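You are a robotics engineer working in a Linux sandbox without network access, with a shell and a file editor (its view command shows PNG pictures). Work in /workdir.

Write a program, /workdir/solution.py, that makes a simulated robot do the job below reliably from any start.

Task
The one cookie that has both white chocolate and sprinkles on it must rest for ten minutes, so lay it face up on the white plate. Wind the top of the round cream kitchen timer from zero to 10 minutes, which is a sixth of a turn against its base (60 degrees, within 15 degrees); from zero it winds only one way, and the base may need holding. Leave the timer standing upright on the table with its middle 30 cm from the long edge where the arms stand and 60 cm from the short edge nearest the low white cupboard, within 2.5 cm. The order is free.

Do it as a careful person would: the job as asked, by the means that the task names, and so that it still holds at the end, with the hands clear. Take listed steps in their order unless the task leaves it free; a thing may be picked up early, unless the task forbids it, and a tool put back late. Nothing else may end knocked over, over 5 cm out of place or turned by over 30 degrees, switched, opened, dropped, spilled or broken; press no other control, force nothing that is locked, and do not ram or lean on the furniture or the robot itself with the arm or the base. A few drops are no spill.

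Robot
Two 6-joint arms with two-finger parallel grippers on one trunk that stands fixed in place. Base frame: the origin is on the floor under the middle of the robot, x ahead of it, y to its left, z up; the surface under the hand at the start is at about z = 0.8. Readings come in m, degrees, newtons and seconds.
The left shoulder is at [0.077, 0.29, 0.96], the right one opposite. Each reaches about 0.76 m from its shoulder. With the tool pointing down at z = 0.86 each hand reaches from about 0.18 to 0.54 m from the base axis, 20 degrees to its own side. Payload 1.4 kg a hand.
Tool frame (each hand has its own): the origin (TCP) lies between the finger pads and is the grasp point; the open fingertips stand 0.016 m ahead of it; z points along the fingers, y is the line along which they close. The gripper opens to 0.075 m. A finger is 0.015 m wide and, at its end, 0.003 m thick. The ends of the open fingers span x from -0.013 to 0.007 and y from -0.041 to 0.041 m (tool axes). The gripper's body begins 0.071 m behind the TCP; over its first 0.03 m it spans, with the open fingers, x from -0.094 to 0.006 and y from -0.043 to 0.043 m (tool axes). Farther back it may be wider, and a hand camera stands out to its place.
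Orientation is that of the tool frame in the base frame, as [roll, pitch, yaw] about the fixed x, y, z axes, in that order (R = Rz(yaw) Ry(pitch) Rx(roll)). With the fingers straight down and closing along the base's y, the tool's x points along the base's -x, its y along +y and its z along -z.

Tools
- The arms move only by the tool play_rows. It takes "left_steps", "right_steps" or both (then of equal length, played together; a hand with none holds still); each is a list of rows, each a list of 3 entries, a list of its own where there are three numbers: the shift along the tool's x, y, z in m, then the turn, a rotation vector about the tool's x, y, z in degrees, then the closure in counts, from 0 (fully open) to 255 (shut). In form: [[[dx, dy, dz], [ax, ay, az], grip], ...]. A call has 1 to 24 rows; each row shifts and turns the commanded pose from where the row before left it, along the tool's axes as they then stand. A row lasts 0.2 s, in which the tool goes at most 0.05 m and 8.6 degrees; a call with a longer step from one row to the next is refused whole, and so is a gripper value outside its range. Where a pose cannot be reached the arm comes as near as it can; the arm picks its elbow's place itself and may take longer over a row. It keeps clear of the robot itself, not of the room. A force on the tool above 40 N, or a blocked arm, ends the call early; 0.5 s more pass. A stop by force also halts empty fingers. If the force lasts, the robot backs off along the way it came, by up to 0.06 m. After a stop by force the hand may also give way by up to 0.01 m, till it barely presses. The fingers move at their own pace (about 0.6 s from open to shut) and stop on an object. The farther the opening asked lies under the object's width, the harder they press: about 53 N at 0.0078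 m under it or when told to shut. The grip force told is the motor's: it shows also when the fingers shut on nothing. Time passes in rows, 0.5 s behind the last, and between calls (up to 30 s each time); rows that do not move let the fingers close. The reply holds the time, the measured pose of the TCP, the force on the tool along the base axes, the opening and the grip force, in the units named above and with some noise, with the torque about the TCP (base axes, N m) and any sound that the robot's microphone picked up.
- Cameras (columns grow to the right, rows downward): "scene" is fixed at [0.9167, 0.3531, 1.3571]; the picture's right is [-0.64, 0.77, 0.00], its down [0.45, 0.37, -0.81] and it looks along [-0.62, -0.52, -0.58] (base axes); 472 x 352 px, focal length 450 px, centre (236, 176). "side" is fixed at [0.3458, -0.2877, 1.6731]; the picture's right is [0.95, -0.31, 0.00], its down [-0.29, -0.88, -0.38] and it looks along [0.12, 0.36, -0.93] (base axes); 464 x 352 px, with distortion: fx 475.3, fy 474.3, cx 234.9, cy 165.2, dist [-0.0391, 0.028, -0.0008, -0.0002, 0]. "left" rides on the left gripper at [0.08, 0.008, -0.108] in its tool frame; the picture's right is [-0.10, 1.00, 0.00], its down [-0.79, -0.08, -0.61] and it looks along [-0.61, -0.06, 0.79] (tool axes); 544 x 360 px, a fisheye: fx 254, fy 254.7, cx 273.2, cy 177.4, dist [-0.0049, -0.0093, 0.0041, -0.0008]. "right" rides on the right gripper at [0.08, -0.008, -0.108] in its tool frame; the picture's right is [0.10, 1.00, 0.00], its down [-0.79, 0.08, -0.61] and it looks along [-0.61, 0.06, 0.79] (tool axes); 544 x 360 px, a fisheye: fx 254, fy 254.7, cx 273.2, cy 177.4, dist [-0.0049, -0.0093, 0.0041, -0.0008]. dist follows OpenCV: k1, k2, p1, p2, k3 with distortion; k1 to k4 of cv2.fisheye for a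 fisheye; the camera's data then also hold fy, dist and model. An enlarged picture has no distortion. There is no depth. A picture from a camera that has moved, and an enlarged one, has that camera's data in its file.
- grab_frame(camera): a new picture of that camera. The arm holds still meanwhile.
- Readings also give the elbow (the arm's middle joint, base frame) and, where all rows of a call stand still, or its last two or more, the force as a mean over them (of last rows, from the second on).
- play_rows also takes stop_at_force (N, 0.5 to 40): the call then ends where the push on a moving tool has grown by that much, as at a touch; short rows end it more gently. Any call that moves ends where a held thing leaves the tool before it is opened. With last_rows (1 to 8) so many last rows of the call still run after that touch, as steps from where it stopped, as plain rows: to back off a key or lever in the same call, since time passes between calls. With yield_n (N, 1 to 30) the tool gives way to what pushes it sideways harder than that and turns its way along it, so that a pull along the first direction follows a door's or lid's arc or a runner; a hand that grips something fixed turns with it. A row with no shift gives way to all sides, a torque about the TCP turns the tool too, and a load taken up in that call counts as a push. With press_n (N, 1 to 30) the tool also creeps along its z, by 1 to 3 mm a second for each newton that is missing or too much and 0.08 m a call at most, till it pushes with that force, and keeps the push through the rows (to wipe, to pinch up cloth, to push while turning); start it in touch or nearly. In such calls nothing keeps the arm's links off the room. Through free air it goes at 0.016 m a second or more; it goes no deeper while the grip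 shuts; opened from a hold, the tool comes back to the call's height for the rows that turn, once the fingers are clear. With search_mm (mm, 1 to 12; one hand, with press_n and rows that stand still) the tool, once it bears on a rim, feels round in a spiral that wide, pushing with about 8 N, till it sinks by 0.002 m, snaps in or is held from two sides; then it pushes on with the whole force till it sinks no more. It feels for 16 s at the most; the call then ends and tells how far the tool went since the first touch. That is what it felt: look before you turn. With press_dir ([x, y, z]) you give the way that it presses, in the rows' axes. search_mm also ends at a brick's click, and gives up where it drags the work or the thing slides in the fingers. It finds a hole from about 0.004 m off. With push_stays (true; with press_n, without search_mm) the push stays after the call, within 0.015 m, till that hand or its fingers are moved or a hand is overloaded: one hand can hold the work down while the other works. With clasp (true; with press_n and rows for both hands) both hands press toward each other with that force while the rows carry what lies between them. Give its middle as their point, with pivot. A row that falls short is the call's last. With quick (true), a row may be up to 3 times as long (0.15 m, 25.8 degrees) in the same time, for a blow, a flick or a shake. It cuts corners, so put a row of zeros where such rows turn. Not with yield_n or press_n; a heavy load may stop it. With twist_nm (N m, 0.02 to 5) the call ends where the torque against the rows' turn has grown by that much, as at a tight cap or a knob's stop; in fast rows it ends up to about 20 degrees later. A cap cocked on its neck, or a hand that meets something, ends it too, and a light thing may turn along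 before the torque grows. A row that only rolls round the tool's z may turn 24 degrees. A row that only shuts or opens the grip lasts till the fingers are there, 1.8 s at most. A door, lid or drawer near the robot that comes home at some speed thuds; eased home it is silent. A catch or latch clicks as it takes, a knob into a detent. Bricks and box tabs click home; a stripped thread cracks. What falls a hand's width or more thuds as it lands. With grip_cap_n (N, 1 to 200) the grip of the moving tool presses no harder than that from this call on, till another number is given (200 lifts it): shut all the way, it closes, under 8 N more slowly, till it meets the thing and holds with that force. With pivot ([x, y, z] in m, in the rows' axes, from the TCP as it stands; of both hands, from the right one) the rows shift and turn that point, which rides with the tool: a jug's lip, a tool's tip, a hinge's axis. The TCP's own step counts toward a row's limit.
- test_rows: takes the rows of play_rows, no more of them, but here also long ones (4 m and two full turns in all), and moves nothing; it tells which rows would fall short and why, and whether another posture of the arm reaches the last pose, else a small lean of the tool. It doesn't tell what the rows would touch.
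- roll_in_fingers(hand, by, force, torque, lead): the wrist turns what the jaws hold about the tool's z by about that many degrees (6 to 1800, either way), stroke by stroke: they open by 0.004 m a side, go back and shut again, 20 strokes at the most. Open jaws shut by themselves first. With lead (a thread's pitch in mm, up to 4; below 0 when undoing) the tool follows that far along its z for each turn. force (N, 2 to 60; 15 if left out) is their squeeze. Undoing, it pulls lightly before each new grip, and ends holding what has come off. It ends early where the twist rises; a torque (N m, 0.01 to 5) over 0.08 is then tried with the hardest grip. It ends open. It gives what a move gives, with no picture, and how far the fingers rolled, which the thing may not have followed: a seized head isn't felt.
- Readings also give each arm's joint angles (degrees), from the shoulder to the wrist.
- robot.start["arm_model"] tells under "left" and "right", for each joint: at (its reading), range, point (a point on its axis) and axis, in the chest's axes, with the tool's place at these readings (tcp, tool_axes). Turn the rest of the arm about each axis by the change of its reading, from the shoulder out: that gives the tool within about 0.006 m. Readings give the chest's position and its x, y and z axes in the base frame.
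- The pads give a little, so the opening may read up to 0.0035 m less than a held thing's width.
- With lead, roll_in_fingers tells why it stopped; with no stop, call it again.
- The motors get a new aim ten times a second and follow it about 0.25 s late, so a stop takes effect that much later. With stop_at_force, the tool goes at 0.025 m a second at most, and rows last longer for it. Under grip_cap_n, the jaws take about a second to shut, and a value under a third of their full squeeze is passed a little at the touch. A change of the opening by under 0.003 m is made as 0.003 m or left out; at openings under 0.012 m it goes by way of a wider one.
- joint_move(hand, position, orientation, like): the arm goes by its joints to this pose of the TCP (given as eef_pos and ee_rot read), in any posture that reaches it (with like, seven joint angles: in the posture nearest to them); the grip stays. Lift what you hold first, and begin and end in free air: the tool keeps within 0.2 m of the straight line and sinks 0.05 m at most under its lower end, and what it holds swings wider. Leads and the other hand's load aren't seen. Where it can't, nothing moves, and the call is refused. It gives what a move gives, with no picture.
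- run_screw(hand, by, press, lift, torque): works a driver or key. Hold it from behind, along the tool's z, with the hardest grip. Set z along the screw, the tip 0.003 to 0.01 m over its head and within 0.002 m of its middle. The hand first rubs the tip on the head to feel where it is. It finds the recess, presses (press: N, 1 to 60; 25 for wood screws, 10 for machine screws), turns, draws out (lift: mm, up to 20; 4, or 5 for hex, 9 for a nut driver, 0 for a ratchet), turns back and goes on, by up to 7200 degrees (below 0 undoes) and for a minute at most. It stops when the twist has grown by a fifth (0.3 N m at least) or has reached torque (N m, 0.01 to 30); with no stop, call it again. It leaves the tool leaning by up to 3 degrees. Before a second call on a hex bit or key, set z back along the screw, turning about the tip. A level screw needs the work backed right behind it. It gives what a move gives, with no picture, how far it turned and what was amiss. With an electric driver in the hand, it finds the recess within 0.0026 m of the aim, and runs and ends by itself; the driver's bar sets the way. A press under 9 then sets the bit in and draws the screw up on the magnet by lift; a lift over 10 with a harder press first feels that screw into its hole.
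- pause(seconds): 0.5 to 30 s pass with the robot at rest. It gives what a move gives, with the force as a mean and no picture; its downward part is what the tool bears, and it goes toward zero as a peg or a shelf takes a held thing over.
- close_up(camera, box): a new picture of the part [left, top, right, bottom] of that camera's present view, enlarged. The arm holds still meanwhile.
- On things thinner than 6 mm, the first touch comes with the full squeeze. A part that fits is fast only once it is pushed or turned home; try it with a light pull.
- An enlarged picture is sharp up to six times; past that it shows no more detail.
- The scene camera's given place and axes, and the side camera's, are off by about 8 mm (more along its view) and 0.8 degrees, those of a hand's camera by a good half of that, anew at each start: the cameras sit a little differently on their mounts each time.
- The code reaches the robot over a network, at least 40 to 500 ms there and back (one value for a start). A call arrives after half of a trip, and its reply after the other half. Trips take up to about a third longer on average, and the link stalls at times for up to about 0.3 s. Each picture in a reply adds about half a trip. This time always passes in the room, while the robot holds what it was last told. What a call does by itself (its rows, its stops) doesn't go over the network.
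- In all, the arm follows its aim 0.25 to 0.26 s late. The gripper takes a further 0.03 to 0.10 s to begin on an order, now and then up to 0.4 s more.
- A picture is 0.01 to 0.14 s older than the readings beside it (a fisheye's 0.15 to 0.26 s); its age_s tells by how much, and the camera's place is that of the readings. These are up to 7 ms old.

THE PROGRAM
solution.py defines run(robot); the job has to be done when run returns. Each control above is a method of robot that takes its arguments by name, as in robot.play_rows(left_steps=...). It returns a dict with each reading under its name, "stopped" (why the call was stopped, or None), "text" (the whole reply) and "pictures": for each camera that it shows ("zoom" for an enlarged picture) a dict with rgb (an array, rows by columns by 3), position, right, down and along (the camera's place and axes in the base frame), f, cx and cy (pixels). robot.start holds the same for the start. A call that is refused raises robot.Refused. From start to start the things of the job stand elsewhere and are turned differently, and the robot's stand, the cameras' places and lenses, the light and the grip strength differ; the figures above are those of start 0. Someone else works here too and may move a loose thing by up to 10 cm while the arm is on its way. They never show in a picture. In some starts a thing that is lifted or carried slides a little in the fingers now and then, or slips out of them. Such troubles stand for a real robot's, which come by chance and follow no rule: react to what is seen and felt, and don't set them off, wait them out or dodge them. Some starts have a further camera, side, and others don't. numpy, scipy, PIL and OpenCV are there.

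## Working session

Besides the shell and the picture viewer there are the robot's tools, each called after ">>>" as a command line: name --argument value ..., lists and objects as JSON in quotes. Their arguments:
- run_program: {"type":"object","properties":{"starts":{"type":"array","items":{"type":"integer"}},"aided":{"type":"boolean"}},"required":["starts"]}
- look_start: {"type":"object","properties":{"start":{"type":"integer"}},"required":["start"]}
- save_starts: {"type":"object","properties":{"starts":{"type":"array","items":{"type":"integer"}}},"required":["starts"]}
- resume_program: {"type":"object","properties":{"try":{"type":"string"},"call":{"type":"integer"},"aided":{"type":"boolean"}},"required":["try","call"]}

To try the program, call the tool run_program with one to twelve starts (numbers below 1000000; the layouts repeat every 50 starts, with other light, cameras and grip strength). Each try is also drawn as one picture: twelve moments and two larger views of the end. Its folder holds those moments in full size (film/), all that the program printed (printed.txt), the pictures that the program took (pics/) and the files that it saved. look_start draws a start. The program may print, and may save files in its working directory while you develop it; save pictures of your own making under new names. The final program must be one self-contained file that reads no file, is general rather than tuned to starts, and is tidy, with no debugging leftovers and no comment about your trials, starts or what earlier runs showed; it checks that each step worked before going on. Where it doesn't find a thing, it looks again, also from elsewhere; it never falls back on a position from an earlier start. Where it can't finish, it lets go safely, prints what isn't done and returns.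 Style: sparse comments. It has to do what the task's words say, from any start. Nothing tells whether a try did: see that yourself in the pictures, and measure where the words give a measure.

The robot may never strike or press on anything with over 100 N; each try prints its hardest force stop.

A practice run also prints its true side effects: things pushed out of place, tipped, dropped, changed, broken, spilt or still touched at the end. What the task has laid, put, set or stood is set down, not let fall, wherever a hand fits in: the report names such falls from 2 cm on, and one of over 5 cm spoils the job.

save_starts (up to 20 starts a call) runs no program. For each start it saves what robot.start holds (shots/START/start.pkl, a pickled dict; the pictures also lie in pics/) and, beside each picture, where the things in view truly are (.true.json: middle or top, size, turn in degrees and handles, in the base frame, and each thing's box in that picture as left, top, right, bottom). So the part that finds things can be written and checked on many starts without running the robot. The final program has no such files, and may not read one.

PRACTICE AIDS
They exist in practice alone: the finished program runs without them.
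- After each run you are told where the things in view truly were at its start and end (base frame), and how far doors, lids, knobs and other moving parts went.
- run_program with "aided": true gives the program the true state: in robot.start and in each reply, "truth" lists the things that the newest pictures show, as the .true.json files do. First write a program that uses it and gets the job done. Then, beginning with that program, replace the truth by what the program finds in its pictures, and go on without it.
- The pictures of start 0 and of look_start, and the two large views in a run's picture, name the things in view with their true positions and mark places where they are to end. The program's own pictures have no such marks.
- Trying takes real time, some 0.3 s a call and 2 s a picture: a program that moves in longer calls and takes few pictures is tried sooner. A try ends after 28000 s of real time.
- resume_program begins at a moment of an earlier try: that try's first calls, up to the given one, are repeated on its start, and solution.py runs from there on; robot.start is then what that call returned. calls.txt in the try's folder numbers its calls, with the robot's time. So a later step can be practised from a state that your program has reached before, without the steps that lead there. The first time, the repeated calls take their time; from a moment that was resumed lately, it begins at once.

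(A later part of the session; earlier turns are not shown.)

```bash
cd /workdir && cat src/e_job.py
```

```text
TIMER_HEIGHT, DIAL_GRIP, DIAL_SLACK = 0.062, 0.043, 0.016
PLATE_RADIUS, PLATE_HEIGHT, PLATE_FLOOR = 0.085, 0.02, 0.005
COOKIE_RADIUS, COOKIE_HEIGHT = 0.027, 0.01
HOVER_Z = TABLE_Z + 0.085
FROM_LONG_EDGE, FROM_SHORT_EDGE = 0.30, 0.60
WINDING = 63  # a little over a sixth of a turn, as the timer starts to run down at once
GIVE = 2  # degrees that the hand turns before the dial follows
PRESS = 15  # newtons
RUN_DOWN = 360 / 3600
STAND, LAY, WIND = 'stand the timer at its place', 'lay the cookie on the plate', 'wind the timer'

# The left hand's places for looking at the table: position, heading, tilt. The right hand's mirror them.
LOOKOUTS = (((0.36, 0.10, 0.98), -40, 3), ((0.48, 0.16, 0.99), -10, 15), ((0.37, 0.31, 0.98), 35, 3))


class Way(collections.namedtuple('Way', 'cost arm spot heading tilt')):
    """How a hand comes down on a spot."""

    def stance(self, spot):
        """The pose in which the fingers' lowest corners are level with this spot and the pads straddle it."""
        sine, cosine = math.sin(math.radians(self.tilt)), math.cos(math.radians(self.tilt))
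        return (spot + UP * (0.016 * cosine + 0.005 * sine) - toward(self.heading) * (0.002 + 0.008 * sine),
                tool_axes(self.heading, self.tilt))

    def hover(self):
        return self.stance(np.r_[self.spot[:2], HOVER_Z] - toward(self.heading) * (0.015 + 0.0008 * self.tilt))

    def resembles(self, other):
        return self.arm is other.arm and abs(wrap(self.heading - other.heading)) < 25


def awkwardness(way, things):
    """The cost of a way; infinite if the arm can't come that way, or would touch something."""
    (low, R), (high, _) = way.stance(way.spot), way.hover()
    room = min(way.arm.room(low, R), way.arm.room(high, R))
    if room < 2:
        return math.inf
    gap = min(clearance(low + (high - low) * part, R, things) for part in (0, 0.3, 0.6))
    if gap < 0.002:
        return math.inf
    return ((max(20 - room, 0) / 8) ** 2 + (4 / room) ** 2 + (max(0.025 - gap, 0) / 0.007) ** 2
            + ((way.tilt - 20) / 40) ** 2 + (wrap(way.heading - azimuth(way.spot - way.arm.foot)) / 70) ** 2)


def grasps(arm, spot, slack, things):
    """The usable ways onto a spot, or up to `slack` short of it."""
    headings = azimuth(spot - arm.foot) + np.arange(-90, 91, 10)
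    for heading, tilt, short in itertools.product(headings, range(10, 67, 4), {0, slack / 2, slack}):
        way = Way(0, arm, spot - toward(heading) * short, heading, tilt)
        cost = awkwardness(way, things) + (short / 0.008) ** 2
        if cost < math.inf:
            yield way._replace(cost=cost)


def cheapest(ways):
    return min((way for way in ways if way.cost < math.inf), key=lambda way: way.cost, default=None)


def easiest(takes, puts, tipping, turn_cost):
    """The best pair of a way to take a thing and a way to put it, which tips it by so many degrees at most."""
    if not takes or not puts:
        return None
    a, b = (np.array([(way.cost, way.arm.sign, way.heading, way.tilt) for way in ways]).T for ways in (takes, puts))
    hands, turns, tips = b[1:, None] - a[1:, :, None]
    cost = a[0][:, None] + b[0] + turn_cost(turns) + abs(tips) / 3
    cost[(hands != 0) | (abs(tips) > tipping)] = math.inf
    i, j = np.unravel_index(cost.argmin(), cost.shape)
    return (takes[i], puts[j]) if cost[i, j] < math.inf else None


def distance_to_line(point, a, b):
    part = np.clip((point - a)[:2] @ (b - a)[:2] / (apart(a, b) ** 2 + 1e-9), 0, 1)
    return apart(point, a + (b - a) * part)


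def plate_height(out):
    return np.interp(out, [0.035, PLATE_RADIUS], [PLATE_FLOOR, PLATE_HEIGHT])


def around(point, reach):
    return point[0] - reach, point[0] + reach, point[1] - reach, point[1] + reach


class Job:
    def __init__(self, robot):
        self.robot = robot
        self.left, self.right = self.arms = Arm(robot, 'left'), Arm(robot, 'right')
        self.scene_error = np.zeros(6)
        self.pattern = self.area = self.goal = None
        self.timer = self.plate = self.cookie = self.cookie_seen_from = None
        self.zero = self.wound = 0
        self.read_at = None
        self.failed, self.vain_searches = [], 0
        self.todo = [STAND, LAY, WIND]

    def clock(self):
        return self.robot.pause(seconds=0.5)['time_s']

    def failures(self, point):
        """The ways in which a hand has come to this place for nothing."""
        return [way for way in self.failed if apart(way.spot, point) < 0.025]

    def doubted(self, point):
        return len(self.failures(point)) > 1

    # Looking

    def scene(self):
        view = View(self.robot.grab_frame(camera='scene')['pictures']['scene'], 'scene')
        red = blur(view.rgb[..., 0].astype(np.float32), 1)
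        view.clear = cv2.erode((red > 0.35 * np.percentile(red, 75)).astype(np.float32), np.ones((5, 5)))
        return view.moved(self.scene_error)

    def look(self, arm):
        """A picture from the hand, which also corrects the arm's pose where it shows enough of the table."""
        view = arm.mounted(arm.picture())
        change, agree = max((register(view.moved(arm.error()), self.pattern, np.zeros(6), reaches, spread_of(1, 0.004))
                             for reaches in ((12, 5), (26, 12, 5))), key=lambda fit: fit[1])
        if agree >= 20:
            arm.learn(view.levers, arm.error() + change)
        return view.moved(arm.error())

    def close_up(self, view, point, radius):
        """An enlarged picture of what lies round this point, or None if it is not in view."""
        middle, size = view.project(point), np.array(view.rgb.shape[1::-1])
        if (middle < 0).any() or (middle >= size).any():
            return None
        half = max(view.f[0] * radius / np.linalg.norm(point - view.pos), 20)
        box = np.r_[(middle - half).clip(0), np.minimum(middle + half, size)].astype(int).tolist()
        zoom = View(self.robot.close_up(camera=view.camera, box=box)['pictures']['zoom'], view.camera)
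        zoom.pos, zoom.R = view.pos, view.R @ view.given_R.T @ zoom.R
        return zoom

    def lookouts(self, arm):
        aside = (0, -1, 1)[self.vain_searches % 3]
        for (x, y, z), heading, tilt in LOOKOUTS:
            arm.move(np.array([x, (y + 0.03 * aside) * arm.sign, z]), tool_axes((heading + 15 * aside) * arm.sign, tilt))
            yield
        arm.park()

    def survey(self):
        """Ties the pictures of both hands and the scene camera together, and measures from the table's edges."""
        views = []
        for arm in self.arms:
            shots = [arm.picture() for _ in self.lookouts(arm)]
            arm.find_mount(shots)
            views += [arm.mounted(view) for view in shots]
        scene = self.scene()
        pattern, errors = grain(scene), []
        own = [[k for k, view in enumerate(views) if view.camera == arm.side] for arm in self.arms]
        for mine in own:
            trials = [(*register(views[k], pattern, np.r_[UP * yaw, 0, 0, 0], (26,), spread_of(4, 0.006)), k)
                      for k in mine[:2] for yaw in np.radians([-7, -3.5, 0, 3.5, 7])]
            error, _, best = max(trials, key=lambda trial: trial[1])
            offsets = fit_offsets([(views[best].levers, np.r_[error[:3], 0, 0, 0])])[0]
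            errors += [register(views[k], pattern, views[k].levers @ offsets, (16,), spread_of(4, 0.006))[0]
                       for k in mine]

        def prior(x):
            rests = [fit_offsets([(views[k].levers, x[k]) for k in mine])[1] / spread_of(0.3, 0.002) for mine in own]
            return np.r_[np.ravel(rests), x[:-1, 3:].ravel() / 0.005, x[-1] / spread_of(0.8, 0.008)]

        errors = adjust(views + [scene], errors + [np.zeros(6)], prior)
        for arm, mine in zip(self.arms, own):
            for k in mine:
                arm.learn(views[k].levers, errors[k])
        views = [view.moved(error) for view, error in zip(views + [scene], errors)]
        self.scene_error, self.pattern = errors[-1], mosaic(views)
        found = table_corner(views)
        if not found:
            self.vain_searches += 1
            raise Setback('the edges of the table were not found')
        corner, slant = found
        self.goal = corner + FROM_LONG_EDGE * toward(slant) + FROM_SHORT_EDGE * toward(slant + 90)
        self.area = corner[0], corner[0] + 0.68, corner[1], corner[1] + 0.88

    def sight_timer(self, view, guess):
        """The timer's foot and its enlarged picture, if it stands about there."""
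        zoom = self.close_up(view, guess + UP * 0.035, 0.056)
        if zoom:
            likeness, foot = fit_timer(zoom, guess, 0.002 if view.camera == 'scene' else 0.008)
            if likeness > 0.45:
                return foot, zoom
        return None

    def find_timer(self, view):
        guesses = pale_discs(view, self.area, 0.029, 0.055, 0.04)
        if self.timer is not None:
            guesses = [self.timer] + sorted(guesses, key=lambda guess: apart(guess, self.timer) > 0.13)
        for guess in sorted(guesses, key=self.doubted):
            seen = self.sight_timer(view, guess)
            if seen:
                foot, zoom = seen
                self.zero = zero_likeness(zoom, foot).argmax()
                return np.r_[foot[:2], TABLE_Z]
        return None

    def find_plate(self, view):
        found = pale_discs(view, self.area, PLATE_RADIUS, PLATE_HEIGHT, 0.28)
        return found[0] if found else None

    def on_floor(self, point):
        """The point, at the height of the table or the plate there."""
        out = math.inf if self.plate is None else apart(point, self.plate)
        return np.r_[point[:2], TABLE_Z + (plate_height(out) if out < PLATE_RADIUS + 0.01 else 0)]

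    def sight_cookie(self, view, guess, least):
        """The middle of the cookie with chocolate and sprinkles, if it shows at least that plainly about there."""
        zoom = self.close_up(view, guess, 0.06)
        if zoom:
            points, rim, topping = cookie_scores(zoom, around(guess, 0.06), 0.001, guess[2])
            topping = cv2.dilate(topping, np.ones((9, 9)))
            rim = np.where((topping > least) & (apart(points, guess) < 0.025), np.nan_to_num(rim), 0)
            if rim.max() > 0.15:
                return np.r_[points.reshape(-1, 3)[rim.argmax(), :2], guess[2]]
        return None

    def find_cookie(self, view):
        self.cookie_seen_from = view.pos
        if self.cookie is not None and not self.doubted(self.cookie):
            seen = self.sight_cookie(view, self.on_floor(self.cookie), 0.22)
            if seen is not None:
                return seen
        points, rim, topping = cookie_scores(view, self.area, 0.002, TABLE_Z + 0.002)
        for guess in sorted(peaks(np.minimum(rim * 0.7, topping), points, 0.11, 0.03)[:3], key=self.doubted):
            seen = self.sight_cookie(view, self.on_floor(guess), 0.3)
            if seen is not None:
                return seen
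        return None

    def views(self):
        yield self.scene()
        for arm in self.arms:
            for _ in self.lookouts(arm):
                yield self.look(arm)

    def find_things(self):
        """Looks with the scene camera and, for what that doesn't show, with the hands."""
        missing = {'plate': self.find_plate, 'timer': self.find_timer, 'cookie': self.find_cookie}
        for view in self.views():
            for name, find in list(missing.items()):
                place = find(view)
                if place is not None:
                    setattr(self, name, place)
                    del missing[name]
            if not missing:
                break
        for arm in self.arms:
            arm.park()
        if missing:
            self.vain_searches += 1
            raise Setback('not found: ' + ', '.join(missing))

    # Handling

    def obstacles(self, *names):
        sizes = {'timer': (TIMER_RADIUS, TIMER_HEIGHT), 'plate': (PLATE_RADIUS, PLATE_HEIGHT),
                 'cookie': (COOKIE_RADIUS, COOKIE_HEIGHT)}
        return [(getattr(self, name), *sizes[name]) for name in names]

    def ways(self, arms, spot, slack, *beside):
        """The usable ways onto a spot; those like one that has failed there cost more."""
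        things, failed = self.obstacles(*beside), self.failures(spot)
        return [way._replace(cost=way.cost + 3 * sum(map(way.resembles, failed)))
                for arm in arms for way in grasps(arm, spot, slack, things)]

    def dial_ways(self, arms, foot, slack):
        return self.ways(arms, foot + UP * DIAL_GRIP, slack, 'plate', 'cookie')

    def meet_timer(self, arm):
        """Sights the timer from the hand, and reckons the hand's place from it until the next look."""
        seen = self.sight_timer(self.look(arm), self.timer)
        if not seen or apart(seen[0], self.timer) > 0.025:
            raise Setback('the timer is no longer where it was')
        arm.rest[3:] += self.timer - seen[0]
        return seen

    def take_timer(self, way):
        """Closes in on the dial by sight and grips it. Gives the way, which may change at the edge of reach."""
        arm = way.arm
        self.failed.append(way)
        arm.glide(*way.hover())
        for back in (0.035, 0, 0):
            self.meet_timer(arm)
            if arm.room(*way.stance(way.spot)) < 8:
                way = cheapest(filter(way.resembles, self.dial_ways([arm], self.timer, DIAL_SLACK)))
                if not way:
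                    raise Setback('the timer cannot be reached from this side')
            arm.settle(*way.stance(way.spot + (UP / 3 - toward(way.heading)) * back),
                       within=0.004 if back else 0.0025, step=0.012)
        arm.fingers(0, cap=45)
        if abs(arm.opening - 0.059) > 0.007:
            raise Setback('the fingers did not close on the dial')
        self.failed.pop()
        return way

    def release(self, arm, opening=OPEN):
        arm.fingers(opening)
        pos, R = arm.pose()
        arm.move(np.r_[pos[:2] - 0.03 * R[:2, 2], HOVER_Z + 0.02], R, 0.015)
        arm.grip = 0

    def carry_timer(self):
        """Stands the timer at its place, turning its mark toward the left arm as far as that comes easily."""
        def turn_cost(by):
            off = abs(wrap(self.zero + self.wound + by - azimuth(self.left.foot - self.goal)))
            return ((off - 40).clip(0) / 40) ** 2 + (by / 150) ** 2

        if apart(self.cookie, self.goal) < 0.08 or apart(self.plate, self.goal) < PLATE_RADIUS + TIMER_RADIUS:
            raise Blocked('the place for the timer is not free')
        puts = self.dial_ways(self.arms, self.goal, 0)
        pair = easiest(self.dial_ways(self.arms, self.timer, DIAL_SLACK), puts, 0, turn_cost)
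        if not pair:
            raise Blocked('the timer is out of reach')
        take = self.take_timer(pair[0])
        take, put = easiest([take], puts, 4, turn_cost) or pair
        arm, short = take.arm, apart(take.spot, self.timer)
        over_plate = distance_to_line(self.plate, self.timer, self.goal) < PLATE_RADIUS + TIMER_RADIUS
        lift = UP * (0.034 if over_plate or take.tilt > 55 else 0.018)
        self.read_at = None
        pos, R = arm.pose()
        arm.settle(pos + lift, R, within=0.005, step=0.007)
        pos, R = put.stance(put.spot - toward(put.heading) * short)
        arm.glide(pos + lift, R)
        self.timer = self.goal
        seen = self.sight_timer(self.look(arm), self.goal + lift)
        if seen:
            pos = arm.pose()[0] + self.goal - seen[0]
        arm.touch_down(pos, R)
        self.release(arm)

    def take_cookie(self, way):
        """Closes in by sight, rests the fingertips on either side of the cookie and pinches it."""
        arm, across = way.arm, toward(way.heading + 90)

        def sighted(least=0.1, within=0.025):
            seen = self.sight_cookie(self.look(arm), self.cookie, least)
            if seen is None or apart(seen, self.cookie) > within:
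                raise Setback('the cookie is no longer where it was')
            return seen

        self.failed.append(way)
        arm.glide(*way.hover())
        # The hand sees it at a slant, which tells its bearing well and its distance badly.
        cookie = self.cookie + across * (across @ (sighted(0.18, 0.018) - self.cookie))
        arm.settle(*way.stance(cookie + UP * 0.022), within=0.004, step=0.012)
        sighted()
        arm.touch_down(*way.stance(cookie))
        sighted()
        if arm.pose()[0][2] > way.stance(cookie)[0][2] + 0.005:
            raise Setback('something is under the fingers')
        arm.pinch(0.058, 0.047)
        if not arm.holding():
            raise Setback('the fingers did not close on the cookie')
        self.failed.pop()
        return cookie

    def range_cookie(self):
        """Finds how high the cookie lies: at which point of the first line of sight a hand sees it too."""
        way = cheapest(self.ways(self.arms, self.cookie, 0, 'timer'))
        if not way:
            raise Blocked('the cookie is out of reach')
        way.arm.glide(*way.hover())
        view, ray = self.look(way.arm), self.cookie_seen_from - self.cookie
        guesses = [self.cookie + ray / ray[2] * (TABLE_Z + height - self.cookie[2])
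                   for height in np.arange(0, 0.025, 0.004)]
        fits = [(guess, self.sight_cookie(view, guess, 0.18)) for guess in guesses]
        fits = [fit for fit in fits if fit[1] is not None]
        way.arm.park()
        if not fits:
            self.failed.append(way)
            raise Setback('the cookie is no longer where it was')
        return min(fits, key=lambda fit: apart(*fit))[0]

    def slide_cookie(self):
        """Pushes the cookie from the plate's rim toward its middle, with the fingertips just clear of the plate."""
        outward = toward(azimuth(self.cookie - self.plate))
        spots = [self.plate + outward * out + UP * (plate_height(out + 0.008) + 0.002)
                 for out in np.linspace(apart(self.cookie, self.plate) + COOKIE_RADIUS + 0.025, 0.045, 8)]
        things = self.obstacles('timer')
        way = cheapest(way._replace(cost=way.cost + awkwardness(way._replace(spot=spots[-1]), things))
                       for way in self.ways(self.arms, spots[0], 0, 'timer'))
        if not way:
            raise Blocked("the plate's rim is out of reach")
        self.failed.append(way)
        way.arm.glide(*way.hover())
        self.look(way.arm)
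        way.arm.fingers(0.02)
        for spot in [spots[0] + UP * 0.02] + spots:
            way.arm.settle(*way.stance(spot), within=0.003, step=0.01)
        self.release(way.arm, 0.02)

    def lay_cookie(self):
        def easiest_with(takes):
            arms = [arm for arm in self.arms if any(take.arm is arm for take in takes)]
            pair = easiest(takes, self.ways(arms, self.plate + UP * PLATE_FLOOR, 0.02, 'timer'), 24,
                           lambda by: (by / 100) ** 2)
            if not pair:
                raise Blocked('no hand can bring the cookie to the plate')
            return pair

        if apart(self.cookie, self.plate) < PLATE_RADIUS + 0.045:
            self.cookie = self.range_cookie()
            if apart(self.cookie, self.plate) < PLATE_RADIUS + 0.007 and self.cookie[2] > TABLE_Z + 0.002:
                return self.slide_cookie()
        take, put = easiest_with(self.ways(self.arms, self.cookie, 0, 'timer', 'plate'))
        arm = take.arm
        cookie = self.take_cookie(take)
        high = TABLE_Z + PLATE_HEIGHT + 0.013
        arm.settle(*take.stance(np.r_[cookie[:2], high]), within=0.005, step=0.007)
        if not arm.holding():
            raise Setback('the cookie has come loose in the fingers')
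        for _ in range(3):
            dip = COOKIE_RADIUS * math.sin(math.radians(abs(put.tilt - take.tilt)))
            arm.glide(*put.stance(np.r_[put.spot[:2], high + dip]))
            plate = self.find_plate(self.scene())
            if plate is None or apart(plate, self.plate) < 0.012:
                break
            self.plate = plate
            put = easiest_with([take])[1]
        self.cookie = put.spot
        arm.touch_down(*put.stance(put.spot))
        self.release(arm, arm.opening + 0.01)

    def read_dial(self):
        """Reads how far the dial is wound, from a side that shows the mark on the base. False if no side does."""
        arm = self.left
        ways = [Way(0, arm, self.timer, heading, tilt) for heading in range(-120, 121, 10) for tilt in (30, 40, 50)]
        ways = [way for way in ways if arm.room(*way.hover()) > 10]
        mark = self.zero + self.wound
        while ways:
            way = min(ways, key=lambda w: max(abs(wrap(w.heading + 180 - mark)), 20) + w.tilt / 10
                      + abs(wrap(w.heading - azimuth(self.timer - arm.foot))) / 10)
            ways = [other for other in ways if abs(other.heading - way.heading) > 45]
            arm.glide(*way.hover())
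            foot, zoom = self.meet_timer(arm)
            mark_seen = find_mark(zoom, foot)
            if mark_seen is not None:
                readings = np.arange(-8, 112)
                zeros = (round(mark_seen) - readings) % 360
                best = zero_likeness(zoom, foot)[zeros].argmax()
                self.zero, self.wound, self.read_at = zeros[best], readings[best], self.clock()
                return True
        return False

    def twist_dial(self, by):
        """Turns the dial clockwise. The hand presses down meanwhile, so that the table holds the base."""
        arm, things = self.left, self.obstacles('plate', 'cookie')
        way = cheapest(way._replace(cost=way.cost + awkwardness(way._replace(heading=way.heading - by), things))
                       for way in self.dial_ways([arm], self.timer, 0))
        if not way:
            raise Blocked('there is no room to wind the timer')
        self.take_timer(way)
        self.zero, self.wound, self.read_at = self.zero - by, self.wound + by, None
        pos, R = arm.pose()
        sweep = by + math.copysign(GIVE, by)
        turns = [turn(-UP * math.radians(angle)) for angle in np.linspace(0, sweep, math.ceil(abs(sweep) / 12) + 1)]
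        path = [(self.timer + Q @ (pos - self.timer), Q @ R, PRESS) for Q in turns]
        arm.bear_down(path + [path[-1], (*path[-1][:2], 0)])
        self.release(arm)

    def wind(self):
        for _ in range(4):
            if not self.read_dial():
                self.zero = azimuth(self.timer - self.left.foot) - self.wound  # the mark must be on the far side
                return self.carry_timer()
            if abs(self.wound - WINDING) <= 7:
                return
            self.twist_dial(WINDING - self.wound)

    def let_go(self):
        """Sets down what a hand still holds, opens it and takes it away."""
        for arm in self.arms:
            if arm.grip:
                pos, R = arm.pose()
                if arm.opening > 0.045:
                    with contextlib.suppress(Setback):
                        arm.touch_down(np.r_[pos[:2], TABLE_Z], R)
                self.release(arm)
            arm.park()

    def review(self):
        """Looks at the table and notes what is left to do."""
        self.let_go()
        if self.goal is None:
            self.survey()
        self.find_things()
        done = {STAND: apart(self.timer, self.goal) < (0.012 if self.wound > 30 else 0.009),
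                LAY: apart(self.cookie, self.plate) < 0.04,
                WIND: self.read_at is not None and abs(self.wound - RUN_DOWN * (self.clock() - self.read_at) - 60) <= 10}
        self.todo = [step for step in done if not done[step]]

    def work(self):
        """Looks anew after each step and goes on with one that is left. One that keeps failing lets the others by."""
        actions = {STAND: self.carry_timer, LAY: self.lay_cookie, WIND: self.wind}
        blocked, tries = [], collections.Counter()
        for _ in range(20):
            try:
                self.review()
                steps = [step for step in self.todo if step not in blocked]
                if not steps:
                    return
                step = min(steps, key=lambda step: tries[step] // 5)
                tries[step] += 1
                actions[step]()
                blocked = []
            except Blocked as reason:
                print(f'Cannot {step} now: {reason}.')
                blocked.append(step)
            except Setback as setback:
                print(f'Looking again: {setback}.')


def run(robot):
    job = Job(robot)
    try:
        job.work()
    except robot.Refused as refusal:
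        print(f'A call was refused: {refusal}')
    with contextlib.suppress(Setback, robot.Refused):
        job.let_go()
    print(f'Not done: {", ".join(job.todo)}.' if job.todo else 'Done.')
```

>>> run_program --starts '[53,54,57,60,64,61,62,63,65,66,67,68]'

```text
start 53: the program ran to its end; ended at 385 s after 207 calls; force stops 0; side effects: none; picture: runs/055_start53/film.png
truly, at the start (base frame, m): sprinkled dipped cookie middle [0.336, -0.017, 0.804], turned 85.0 degrees; side plate middle [0.599, -0.107, 0.81], turned 16.0 degrees; dial middle [0.442, 0.095, 0.848], turned to 0.0 degrees (shut 0.0, open 355.0); kitchen timer middle [0.442, 0.095, 0.817], turned 69.0 degrees; pine work table top [0.72, 0.35, 0.8], turned -90.0 degrees; bent silver twist tie middle [0.377, -0.287, 0.801]; gold twist tie middle [0.53, -0.236, 0.801]; pink twist tie middle [0.53, -0.257, 0.801]; cream gift card middle [0.53, -0.325, 0.8], turned -4.0 degrees; small steel spoon middle [0.606, 0.224, 0.805], turned -102.0 degrees; small glass bowl of sprinkles middle [0.563, 0.377, 0.815], turned -90.0 degrees; near right dipped cookie middle [0.615, 0.31, 0.804], turned -90.0 degrees; pen middle [0.55, -0.4, 0.805], turned -2.0 degrees; sheet of baking paper middle [0.62, 0.344, 0.8], its own corners [[0.477, 0.423, 0.8], [0.478, 0.264, 0.8], [0.763, 0.265, 0.8], [0.762, 0.424, 0.8]], 100% lying open
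truly, at the end (base frame, m): sprinkled dipped cookie middle [0.604, -0.105, 0.81], turned 70.0 degrees; side plate middle [0.599, -0.107, 0.81], turned 16.0 degrees; dial middle [0.479, 0.17, 0.848], turned to 62.6 degrees (shut 0.0, open 355.0); kitchen timer middle [0.479, 0.17, 0.817], turned -154.0 degrees; pine work table top [0.72, 0.35, 0.8], turned -90.0 degrees; bent silver twist tie middle [0.377, -0.287, 0.801]; cream gift card middle [0.53, -0.325, 0.8], turned -4.0 degrees; pen middle [0.55, -0.4, 0.805], turned -2.0 degrees; small glass bowl of sprinkles middle [0.563, 0.377, 0.815], turned -90.0 degrees; pink twist tie middle [0.53, -0.257, 0.801]; gold twist tie middle [0.53, -0.236, 0.801]; stirring spoon middle [0.475, 0.68, 0.807], turned -82.0 degrees; near right dipped cookie middle [0.615, 0.31, 0.804], turned -90.0 degrees; sheet of baking paper middle [0.62, 0.344, 0.8], its own corners [[0.477, 0.423, 0.8], [0.478, 0.264, 0.8], [0.763, 0.265, 0.8], [0.762, 0.424, 0.8]], 100% lying open
truly, parts that move: dial turns from 0 (shut) to 355 (open) degrees: 0 at the start, 0 to 64.5 on the way, 62.6 at the end
Looking again: the left arm was stopped: stopped in row 1 (left hand): the held thing left the tool; the commanded pose is now the measured one.
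Done.

start 54: the program ran to its end; ended at 316 s after 173 calls; force stops 0; side effects: none; picture: runs/055_start54/film.png
truly, at the start (base frame, m): sprinkled dipped cookie middle [0.402, -0.034, 0.804], turned 8.0 degrees; side plate middle [0.586, -0.118, 0.81], turned 6.0 degrees; dial middle [0.663, 0.039, 0.848], turned to 0.0 degrees (shut 0.0, open 355.0); kitchen timer middle [0.663, 0.039, 0.817], turned 42.0 degrees; pine work table top [0.77, 0.35, 0.8], turned -90.0 degrees; bent silver twist tie middle [0.427, -0.287, 0.801]; gold twist tie middle [0.58, -0.236, 0.801]; pink twist tie middle [0.58, -0.257, 0.801]
truly, at the end (base frame, m): sprinkled dipped cookie middle [0.59, -0.122, 0.81], turned 0.0 degrees; side plate middle [0.586, -0.118, 0.81], turned 6.0 degrees; dial middle [0.526, 0.169, 0.848], turned to 61.7 degrees (shut 0.0, open 355.0); kitchen timer middle [0.526, 0.169, 0.817], turned -32.0 degrees; pine work table top [0.77, 0.35, 0.8], turned -90.0 degrees; bent silver twist tie middle [0.427, -0.287, 0.801]; cream gift card middle [0.58, -0.325, 0.8], turned -4.0 degrees; pen middle [0.6, -0.4, 0.805], turned -2.0 degrees; pink twist tie middle [0.58, -0.257, 0.801]; small glass bowl of sprinkles middle [0.613, 0.377, 0.815], turned -90.0 degrees; gold twist tie middle [0.58, -0.236, 0.801]
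truly, parts that move: dial turns from 0 (shut) to 355 (open) degrees: 0 at the start, 0 to 64.3 on the way, 61.7 at the end
Looking again: the left arm was stopped: stopped in row 1 (left hand): the held thing left the tool; the commanded pose is now the measured one.
Done.

start 57: the program ran to its end; ended at 383 s after 210 calls; force stops 0; side effects: none; picture: runs/055_start57/film.png
truly, at the start (base frame, m): sprinkled dipped cookie middle [0.378, -0.089, 0.804], turned 174.0 degrees; side plate middle [0.625, -0.053, 0.81], turned -64.0 degrees; dial middle [0.679, 0.124, 0.848], turned to 0.0 degrees (shut 0.0, open 355.0); kitchen timer middle [0.679, 0.124, 0.817], turned 145.0 degrees; pine work table top [0.77, 0.4, 0.8], turned -90.0 degrees; bent silver twist tie middle [0.427, -0.237, 0.801]; pen middle [0.6, -0.35, 0.805], turned -2.0 degrees; cream gift card middle [0.58, -0.275, 0.8], turned -4.0 degrees; small steel spoon middle [0.656, 0.274, 0.805], turned -102.0 degrees; pink twist tie middle [0.58, -0.207, 0.801]; gold twist tie middle [0.58, -0.186, 0.801]
truly, at the end (base frame, m): sprinkled dipped cookie middle [0.631, -0.055, 0.81], turned 164.0 degrees; side plate middle [0.625, -0.053, 0.81], turned -64.0 degrees; dial middle [0.531, 0.213, 0.848], turned to 63.0 degrees (shut 0.0, open 355.0); kitchen timer middle [0.531, 0.213, 0.817], turned -155.0 degrees; pine work table top [0.77, 0.4, 0.8], turned -90.0 degrees; bent silver twist tie middle [0.427, -0.237, 0.801]; pen middle [0.6, -0.35, 0.805], turned -2.0 degrees; cream gift card middle [0.58, -0.275, 0.8], turned -4.0 degrees; small glass bowl of sprinkles middle [0.613, 0.427, 0.815], turned -90.0 degrees; pink twist tie middle [0.58, -0.207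, 0.801]; gold twist tie middle [0.58, -0.186, 0.801]
truly, parts that move: dial turns from 0 (shut) to 355 (open) degrees: 0 at the start, 0 to 64.9 on the way, 63 at the end
Looking again: the left arm was stopped: stopped in row 1 (left hand): the held thing left the tool; the commanded pose is now the measured one.
Done.

start 60: the program ran to its end; ended at 302 s after 179 calls; force stops 0; side effects: none; picture: runs/055_start60/film.png
truly, at the start (base frame, m): sprinkled dipped cookie middle [0.33, -0.052, 0.804], turned 93.0 degrees; side plate middle [0.588, -0.115, 0.81], turned 165.0 degrees; dial middle [0.439, -0.004, 0.848], turned to 0.0 degrees (shut 0.0, open 355.0); kitchen timer middle [0.439, -0.004, 0.817], turned 176.0 degrees; pine work table top [0.72, 0.35, 0.8], turned -90.0 degrees; bent silver twist tie middle [0.377, -0.287, 0.801]; gold twist tie middle [0.53, -0.236, 0.801]; pink twist tie middle [0.53, -0.257, 0.801]; cream gift card middle [0.53, -0.325, 0.8], turned -4.0 degrees; small steel spoon middle [0.606, 0.224, 0.805], turned -102.0 degrees; small glass bowl of sprinkles middle [0.563, 0.377, 0.815], turned -90.0 degrees; pen middle [0.55, -0.4, 0.805], turned -2.0 degrees; near right dipped cookie middle [0.615, 0.31, 0.804], turned -90.0 degrees; sheet of baking paper middle [0.62, 0.344, 0.8], its own corners [[0.477, 0.423, 0.8], [0.478, 0.264, 0.8], [0.763, 0.265, 0.8], [0.762, 0.424, 0.8]], 100% lying open
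truly, at the end (base frame, m): sprinkled dipped cookie middle [0.586, -0.117, 0.81], turned 80.0 degrees; side plate middle [0.588, -0.115, 0.81], turned 165.0 degrees; dial middle [0.479, 0.164, 0.848], turned to 63.6 degrees (shut 0.0, open 355.0); kitchen timer middle [0.479, 0.164, 0.817], turned -153.0 degrees; pine work table top [0.72, 0.35, 0.8], turned -90.0 degrees; bent silver twist tie middle [0.377, -0.287, 0.801]; cream gift card middle [0.53, -0.325, 0.8], turned -4.0 degrees; pen middle [0.55, -0.4, 0.805], turned -2.0 degrees; pink twist tie middle [0.53, -0.257, 0.801]; small glass bowl of sprinkles middle [0.563, 0.377, 0.815], turned -90.0 degrees; gold twist tie middle [0.53, -0.236, 0.801]; stirring spoon middle [0.475, 0.68, 0.807], turned -82.0 degrees; near right dipped cookie middle [0.615, 0.31, 0.804], turned -90.0 degrees; sheet of baking paper middle [0.62, 0.344, 0.8], its own corners [[0.477, 0.423, 0.8], [0.478, 0.264, 0.8], [0.763, 0.265, 0.8], [0.762, 0.424, 0.8]], 100% lying open; small steel spoon middle [0.606, 0.224, 0.805], turned -102.0 degrees
truly, parts that move: dial turns from 0 (shut) to 355 (open) degrees: 0 at the start, 0 to 65.5 on the way, 63.6 at the end; peg jaw turns from 0 (shut) to 14 (open) degrees: -0 at the start, -0 to -0 on the way, -0 at the end
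Done.

start 64: the program ran to its end; ended at 515 s after 289 calls; force stops 0; side effects: none; picture: runs/055_start64/film.png
truly, at the start (base frame, m): sprinkled dipped cookie middle [0.421, 0.056, 0.804], turned 59.0 degrees; side plate middle [0.605, 0.003, 0.81], turned 86.0 degrees; dial middle [0.726, 0.143, 0.848], turned to 0.0 degrees (shut 0.0, open 355.0); kitchen timer middle [0.726, 0.143, 0.817], turned 8.0 degrees; pine work table top [0.82, 0.4, 0.8], turned -90.0 degrees; bent silver twist tie middle [0.477, -0.237, 0.801]; gold twist tie middle [0.63, -0.186, 0.801]; pink twist tie middle [0.63, -0.207, 0.801]; small steel spoon middle [0.706, 0.274, 0.805], turned -102.0 degrees; small glass bowl of sprinkles middle [0.663, 0.427, 0.815], turned -90.0 degrees
truly, at the end (base frame, m): sprinkled dipped cookie middle [0.626, 0.066, 0.81], turned 55.0 degrees; side plate middle [0.629, 0.072, 0.81], turned 85.0 degrees; dial middle [0.582, 0.22, 0.848], turned to 62.5 degrees (shut 0.0, open 355.0); kitchen timer middle [0.582, 0.22, 0.817], turned -50.0 degrees; pine work table top [0.82, 0.4, 0.8], turned -90.0 degrees; bent silver twist tie middle [0.477, -0.237, 0.801]
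truly, parts that move: dial turns from 0 (shut) to 355 (open) degrees: 0 at the start, 0 to 64.5 on the way, 62.5 at the end
Looking again: the left arm was stopped: stopped in row 4 (left hand): the held thing left the tool; the commanded pose is now the measured one.
Looking again: the timer is no longer where it was.
Done.

start 61: the program ran to its end; ended at 334 s after 178 calls; force stops 0; side effects: none; picture: runs/055_start61/film.png
truly, at the start (base frame, m): sprinkled dipped cookie middle [0.368, -0.036, 0.804], turned 149.0 degrees; side plate middle [0.582, -0.106, 0.81], turned -15.0 degrees; dial middle [0.467, 0.068, 0.848], turned to 0.0 degrees (shut 0.0, open 355.0); kitchen timer middle [0.467, 0.068, 0.817], turned -121.0 degrees; pine work table top [0.72, 0.35, 0.8], turned -90.0 degrees; bent silver twist tie middle [0.377, -0.287, 0.801]; gold twist tie middle [0.53, -0.236, 0.801]; pink twist tie middle [0.53, -0.257, 0.801]; cream gift card middle [0.53, -0.325, 0.8], turned -4.0 degrees; small steel spoon middle [0.606, 0.224, 0.805], turned -102.0 degrees; small glass bowl of sprinkles middle [0.563, 0.377, 0.815], turned -90.0 degrees; near right dipped cookie middle [0.615, 0.31, 0.804], turned -90.0 degrees; pen middle [0.55, -0.4, 0.805], turned -2.0 degrees; sheet of baking paper middle [0.62, 0.344, 0.8], its own corners [[0.477, 0.423, 0.8], [0.478, 0.264, 0.8], [0.763, 0.265, 0.8], [0.762, 0.424, 0.8]], 100% lying open
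truly, at the end (base frame, m): sprinkled dipped cookie middle [0.57, -0.016, 0.81], turned 143.0 degrees; side plate middle [0.579, -0.019, 0.81], turned -14.0 degrees; dial middle [0.48, 0.171, 0.848], turned to 61.3 degrees (shut 0.0, open 355.0); kitchen timer middle [0.48, 0.171, 0.817], turned -109.0 degrees; pine work table top [0.72, 0.35, 0.8], turned -90.0 degrees; bent silver twist tie middle [0.377, -0.287, 0.801]; cream gift card middle [0.53, -0.325, 0.8], turned -4.0 degrees; pen middle [0.55, -0.4, 0.805], turned -2.0 degrees; pink twist tie middle [0.53, -0.257, 0.801]; gold twist tie middle [0.53, -0.236, 0.801]; small glass bowl of sprinkles middle [0.563, 0.377, 0.815], turned -90.0 degrees; stirring spoon middle [0.475, 0.68, 0.807], turned -82.0 degrees; near right dipped cookie middle [0.615, 0.31, 0.804], turned -90.0 degrees; sheet of baking paper middle [0.62, 0.344, 0.8], its own corners [[0.477, 0.423, 0.8], [0.478, 0.264, 0.8], [0.763, 0.265, 0.8], [0.762, 0.424, 0.8]], 100% lying open
truly, parts that move: dial turns from 0 (shut) to 355 (open) degrees: 0 at the start, 0 to 63.5 on the way, 61.3 at the end
Done.

start 62: the program ran to its end; ended at 417 s after 253 calls; force stops 0; side effects: none; picture: runs/055_start62/film.png
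truly, at the start (base frame, m): sprinkled dipped cookie middle [0.424, -0.104, 0.804], turned -99.0 degrees; side plate middle [0.695, -0.188, 0.81], turned 89.0 degrees; dial middle [0.568, 0.002, 0.848], turned to 0.0 degrees (shut 0.0, open 355.0); kitchen timer middle [0.568, 0.002, 0.817], turned -54.0 degrees; pine work table top [0.82, 0.3, 0.8], turned -90.0 degrees; bent silver twist tie middle [0.477, -0.337, 0.801]; cream gift card middle [0.63, -0.375, 0.8], turned -4.0 degrees; pen middle [0.65, -0.45, 0.805], turned -2.0 degrees; pink twist tie middle [0.63, -0.307, 0.801]
truly, at the end (base frame, m): sprinkled dipped cookie middle [0.699, -0.186, 0.81], turned -137.0 degrees; side plate middle [0.695, -0.188, 0.81], turned 89.0 degrees; dial middle [0.585, 0.115, 0.848], turned to 62.8 degrees (shut 0.0, open 355.0); kitchen timer middle [0.585, 0.115, 0.817], turned -63.0 degrees; pine work table top [0.82, 0.3, 0.8], turned -90.0 degrees; bent silver twist tie middle [0.477, -0.337, 0.801]; cream gift card middle [0.63, -0.375, 0.8], turned -4.0 degrees
truly, parts that move: dial turns from 0 (shut) to 355 (open) degrees: 0 at the start, 0 to 64.8 on the way, 62.8 at the end
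Looking again: the left arm was stopped: stopped in row 4 (left hand): the held thing left the tool; the commanded pose is now the measured one.
Looking again: the cookie is no longer where it was.
Done.

start 63: the program ran to its end; ended at 297 s after 174 calls; force stops 0; side effects: none; picture: runs/055_start63/film.png
truly, at the start (base frame, m): sprinkled dipped cookie middle [0.513, -0.055, 0.804], turned 15.0 degrees; side plate middle [0.659, -0.156, 0.81], turned -86.0 degrees; dial middle [0.562, 0.053, 0.848], turned to 0.0 degrees (shut 0.0, open 355.0); kitchen timer middle [0.562, 0.053, 0.817], turned 149.0 degrees; pine work table top [0.77, 0.3, 0.8], turned -90.0 degrees; bent silver twist tie middle [0.427, -0.337, 0.801]; gold twist tie middle [0.58, -0.286, 0.801]; pink twist tie middle [0.58, -0.307, 0.801]; small steel spoon middle [0.656, 0.174, 0.805], turned -102.0 degrees; small glass bowl of sprinkles middle [0.613, 0.327, 0.815], turned -90.0 degrees; cream gift card middle [0.58, -0.375, 0.8], turned -4.0 degrees; near right dipped cookie middle [0.665, 0.26, 0.804], turned -90.0 degrees; sheet of baking paper middle [0.67, 0.294, 0.8], its own corners [[0.527, 0.373, 0.8], [0.528, 0.214, 0.8], [0.813, 0.215, 0.8], [0.812, 0.374, 0.8]], 100% lying open
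truly, at the end (base frame, m): sprinkled dipped cookie middle [0.66, -0.155, 0.81], turned -1.0 degrees; side plate middle [0.659, -0.156, 0.81], turned -87.0 degrees; dial middle [0.53, 0.121, 0.848], turned to 62.2 degrees (shut 0.0, open 355.0); kitchen timer middle [0.53, 0.121, 0.817], turned -165.0 degrees; pine work table top [0.77, 0.3, 0.8], turned -90.0 degrees; bent silver twist tie middle [0.427, -0.337, 0.801]; cream gift card middle [0.58, -0.375, 0.8], turned -4.0 degrees; pink twist tie middle [0.58, -0.307, 0.801]; gold twist tie middle [0.58, -0.286, 0.801]; stirring spoon middle [0.525, 0.63, 0.807], turned -82.0 degrees; pen middle [0.6, -0.45, 0.805], turned -2.0 degrees; small glass bowl of sprinkles middle [0.613, 0.327, 0.815], turned -90.0 degrees
truly, parts that move: dial turns from 0 (shut) to 355 (open) degrees: 0 at the start, 0 to 64.1 on the way, 62.2 at the end
Done.

start 65: the program ran to its end; ended at 325 s after 187 calls; force stops 0; side effects: none; picture: runs/055_start65/film.png
truly, at the start (base frame, m): sprinkled dipped cookie middle [0.452, 0.041, 0.804], turned 116.0 degrees; side plate middle [0.621, -0.141, 0.81], turned 87.0 degrees; dial middle [0.55, 0.033, 0.848], turned to 0.0 degrees (shut 0.0, open 355.0); kitchen timer middle [0.55, 0.033, 0.817], turned 52.0 degrees; pine work table top [0.82, 0.35, 0.8], turned -90.0 degrees; bent silver twist tie middle [0.477, -0.287, 0.801]; gold twist tie middle [0.63, -0.236, 0.801]
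truly, at the end (base frame, m): sprinkled dipped cookie middle [0.62, -0.144, 0.81], turned 100.0 degrees; side plate middle [0.621, -0.141, 0.81], turned 87.0 degrees; dial middle [0.581, 0.175, 0.848], turned to 63.8 degrees (shut 0.0, open 355.0); kitchen timer middle [0.581, 0.175, 0.817], turned -23.0 degrees; pine work table top [0.82, 0.35, 0.8], turned -90.0 degrees; bent silver twist tie middle [0.477, -0.287, 0.801]
truly, parts that move: dial turns from 0 (shut) to 355 (open) degrees: 0 at the start, 0 to 66.3 on the way, 63.8 at the end
Done.

start 66: the program ran to its end; ended at 322 s after 187 calls; force stops 0; side effects: none; picture: runs/055_start66/film.png
truly, at the start (base frame, m): sprinkled dipped cookie middle [0.403, -0.199, 0.804], turned 85.0 degrees; side plate middle [0.623, -0.118, 0.81], turned -2.0 degrees; dial middle [0.528, 0.02, 0.848], turned to 0.0 degrees (shut 0.0, open 355.0); kitchen timer middle [0.528, 0.02, 0.817], turned -13.0 degrees; pine work table top [0.77, 0.3, 0.8], turned -90.0 degrees; bent silver twist tie middle [0.427, -0.337, 0.801]; gold twist tie middle [0.58, -0.286, 0.801]; pink twist tie middle [0.58, -0.307, 0.801]; cream gift card middle [0.58, -0.375, 0.8], turned -4.0 degrees
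truly, at the end (base frame, m): sprinkled dipped cookie middle [0.621, -0.116, 0.81], turned 87.0 degrees; side plate middle [0.623, -0.118, 0.81], turned -3.0 degrees; dial middle [0.534, 0.119, 0.848], turned to 62.9 degrees (shut 0.0, open 355.0); kitchen timer middle [0.534, 0.119, 0.817], turned -63.0 degrees; pine work table top [0.77, 0.3, 0.8], turned -90.0 degrees; bent silver twist tie middle [0.427, -0.337, 0.801]; cream gift card middle [0.58, -0.375, 0.8], turned -4.0 degrees; pink twist tie middle [0.58, -0.307, 0.801]; gold twist tie middle [0.58, -0.286, 0.801]; pen middle [0.6, -0.45, 0.805], turned -2.0 degrees; stirring spoon middle [0.525, 0.63, 0.807], turned -82.0 degrees; small glass bowl of sprinkles middle [0.613, 0.327, 0.815], turned -90.0 degrees
truly, parts that move: dial turns from 0 (shut) to 355 (open) degrees: 0 at the start, 0 to 65.3 on the way, 62.9 at the end
Done.

start 67: the program ran to its end; ended at 304 s after 174 calls; force stops 0; side effects: none; picture: runs/055_start67/film.png
truly, at the start (base frame, m): sprinkled dipped cookie middle [0.336, 0.053, 0.804], turned -148.0 degrees; side plate middle [0.585, -0.065, 0.81], turned 173.0 degrees; dial middle [0.627, 0.097, 0.848], turned to 0.0 degrees (shut 0.0, open 355.0); kitchen timer middle [0.627, 0.097, 0.817], turned -95.0 degrees; pine work table top [0.72, 0.4, 0.8], turned -90.0 degrees; bent silver twist tie middle [0.377, -0.237, 0.801]; gold twist tie middle [0.53, -0.186, 0.801]; pink twist tie middle [0.53, -0.207, 0.801]; cream gift card middle [0.53, -0.275, 0.8], turned -4.0 degrees; small steel spoon middle [0.606, 0.274, 0.805], turned -102.0 degrees; small glass bowl of sprinkles middle [0.563, 0.427, 0.815], turned -90.0 degrees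; near right dipped cookie middle [0.615, 0.36, 0.804], turned -90.0 degrees; pen middle [0.55, -0.35, 0.805], turned -2.0 degrees; sheet of baking paper middle [0.62, 0.394, 0.8], its own corners [[0.477, 0.473, 0.8], [0.478, 0.314, 0.8], [0.763, 0.315, 0.8], [0.762, 0.474, 0.8]], 100% lying open
truly, at the end (base frame, m): sprinkled dipped cookie middle [0.586, -0.068, 0.81], turned -156.0 degrees; side plate middle [0.585, -0.065, 0.81], turned 173.0 degrees; dial middle [0.487, 0.217, 0.848], turned to 61.6 degrees (shut 0.0, open 355.0); kitchen timer middle [0.487, 0.217, 0.817], turned -86.0 degrees; pine work table top [0.72, 0.4, 0.8], turned -90.0 degrees; bent silver twist tie middle [0.377, -0.237, 0.801]; pen middle [0.55, -0.35, 0.805], turned -2.0 degrees; cream gift card middle [0.53, -0.275, 0.8], turned -4.0 degrees; small glass bowl of sprinkles middle [0.563, 0.427, 0.815], turned -90.0 degrees; pink twist tie middle [0.53, -0.207, 0.801]; gold twist tie middle [0.53, -0.186, 0.801]; near right dipped cookie middle [0.615, 0.36, 0.804], turned -90.0 degrees; small steel spoon middle [0.606, 0.274, 0.805], turned -102.0 degrees; sheet of baking paper middle [0.62, 0.394, 0.8], its own corners [[0.477, 0.473, 0.8], [0.478, 0.314, 0.8], [0.763, 0.315, 0.8], [0.762, 0.474, 0.8]], 100% lying open
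truly, parts that move: dial turns from 0 (shut) to 355 (open) degrees: 0 at the start, 0 to 63.9 on the way, 61.6 at the end
Done.

start 68: the program ran to its end; ended at 316 s after 177 calls; force stops 0; side effects: none; picture: runs/055_start68/film.png
truly, at the start (base frame, m): sprinkled dipped cookie middle [0.37, -0.018, 0.804], turned -164.0 degrees; side plate middle [0.597, -0.162, 0.81], turned 51.0 degrees; dial middle [0.663, 0.017, 0.848], turned to 0.0 degrees (shut 0.0, open 355.0); kitchen timer middle [0.663, 0.017, 0.817], turned -140.0 degrees; pine work table top [0.77, 0.3, 0.8], turned -90.0 degrees; bent silver twist tie middle [0.427, -0.337, 0.801]; gold twist tie middle [0.58, -0.286, 0.801]; pink twist tie middle [0.58, -0.307, 0.801]; cream gift card middle [0.58, -0.375, 0.8], turned -4.0 degrees
truly, at the end (base frame, m): sprinkled dipped cookie middle [0.594, -0.162, 0.81], turned 177.0 degrees; side plate middle [0.597, -0.162, 0.81], turned 51.0 degrees; dial middle [0.533, 0.115, 0.848], turned to 62.1 degrees (shut 0.0, open 355.0); kitchen timer middle [0.533, 0.115, 0.817], turned -137.0 degrees; pine work table top [0.77, 0.3, 0.8], turned -90.0 degrees; bent silver twist tie middle [0.427, -0.337, 0.801]; cream gift card middle [0.58, -0.375, 0.8], turned -4.0 degrees; pink twist tie middle [0.58, -0.307, 0.801]; gold twist tie middle [0.58, -0.286, 0.801]; stirring spoon middle [0.525, 0.63, 0.807], turned -82.0 degrees; small glass bowl of sprinkles middle [0.613, 0.327, 0.815], turned -90.0 degrees; pen middle [0.6, -0.45, 0.805], turned -2.0 degrees
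truly, parts that move: dial turns from 0 (shut) to 355 (open) degrees: 0 at the start, 0 to 64.5 on the way, 62.1 at the end
Done.
```

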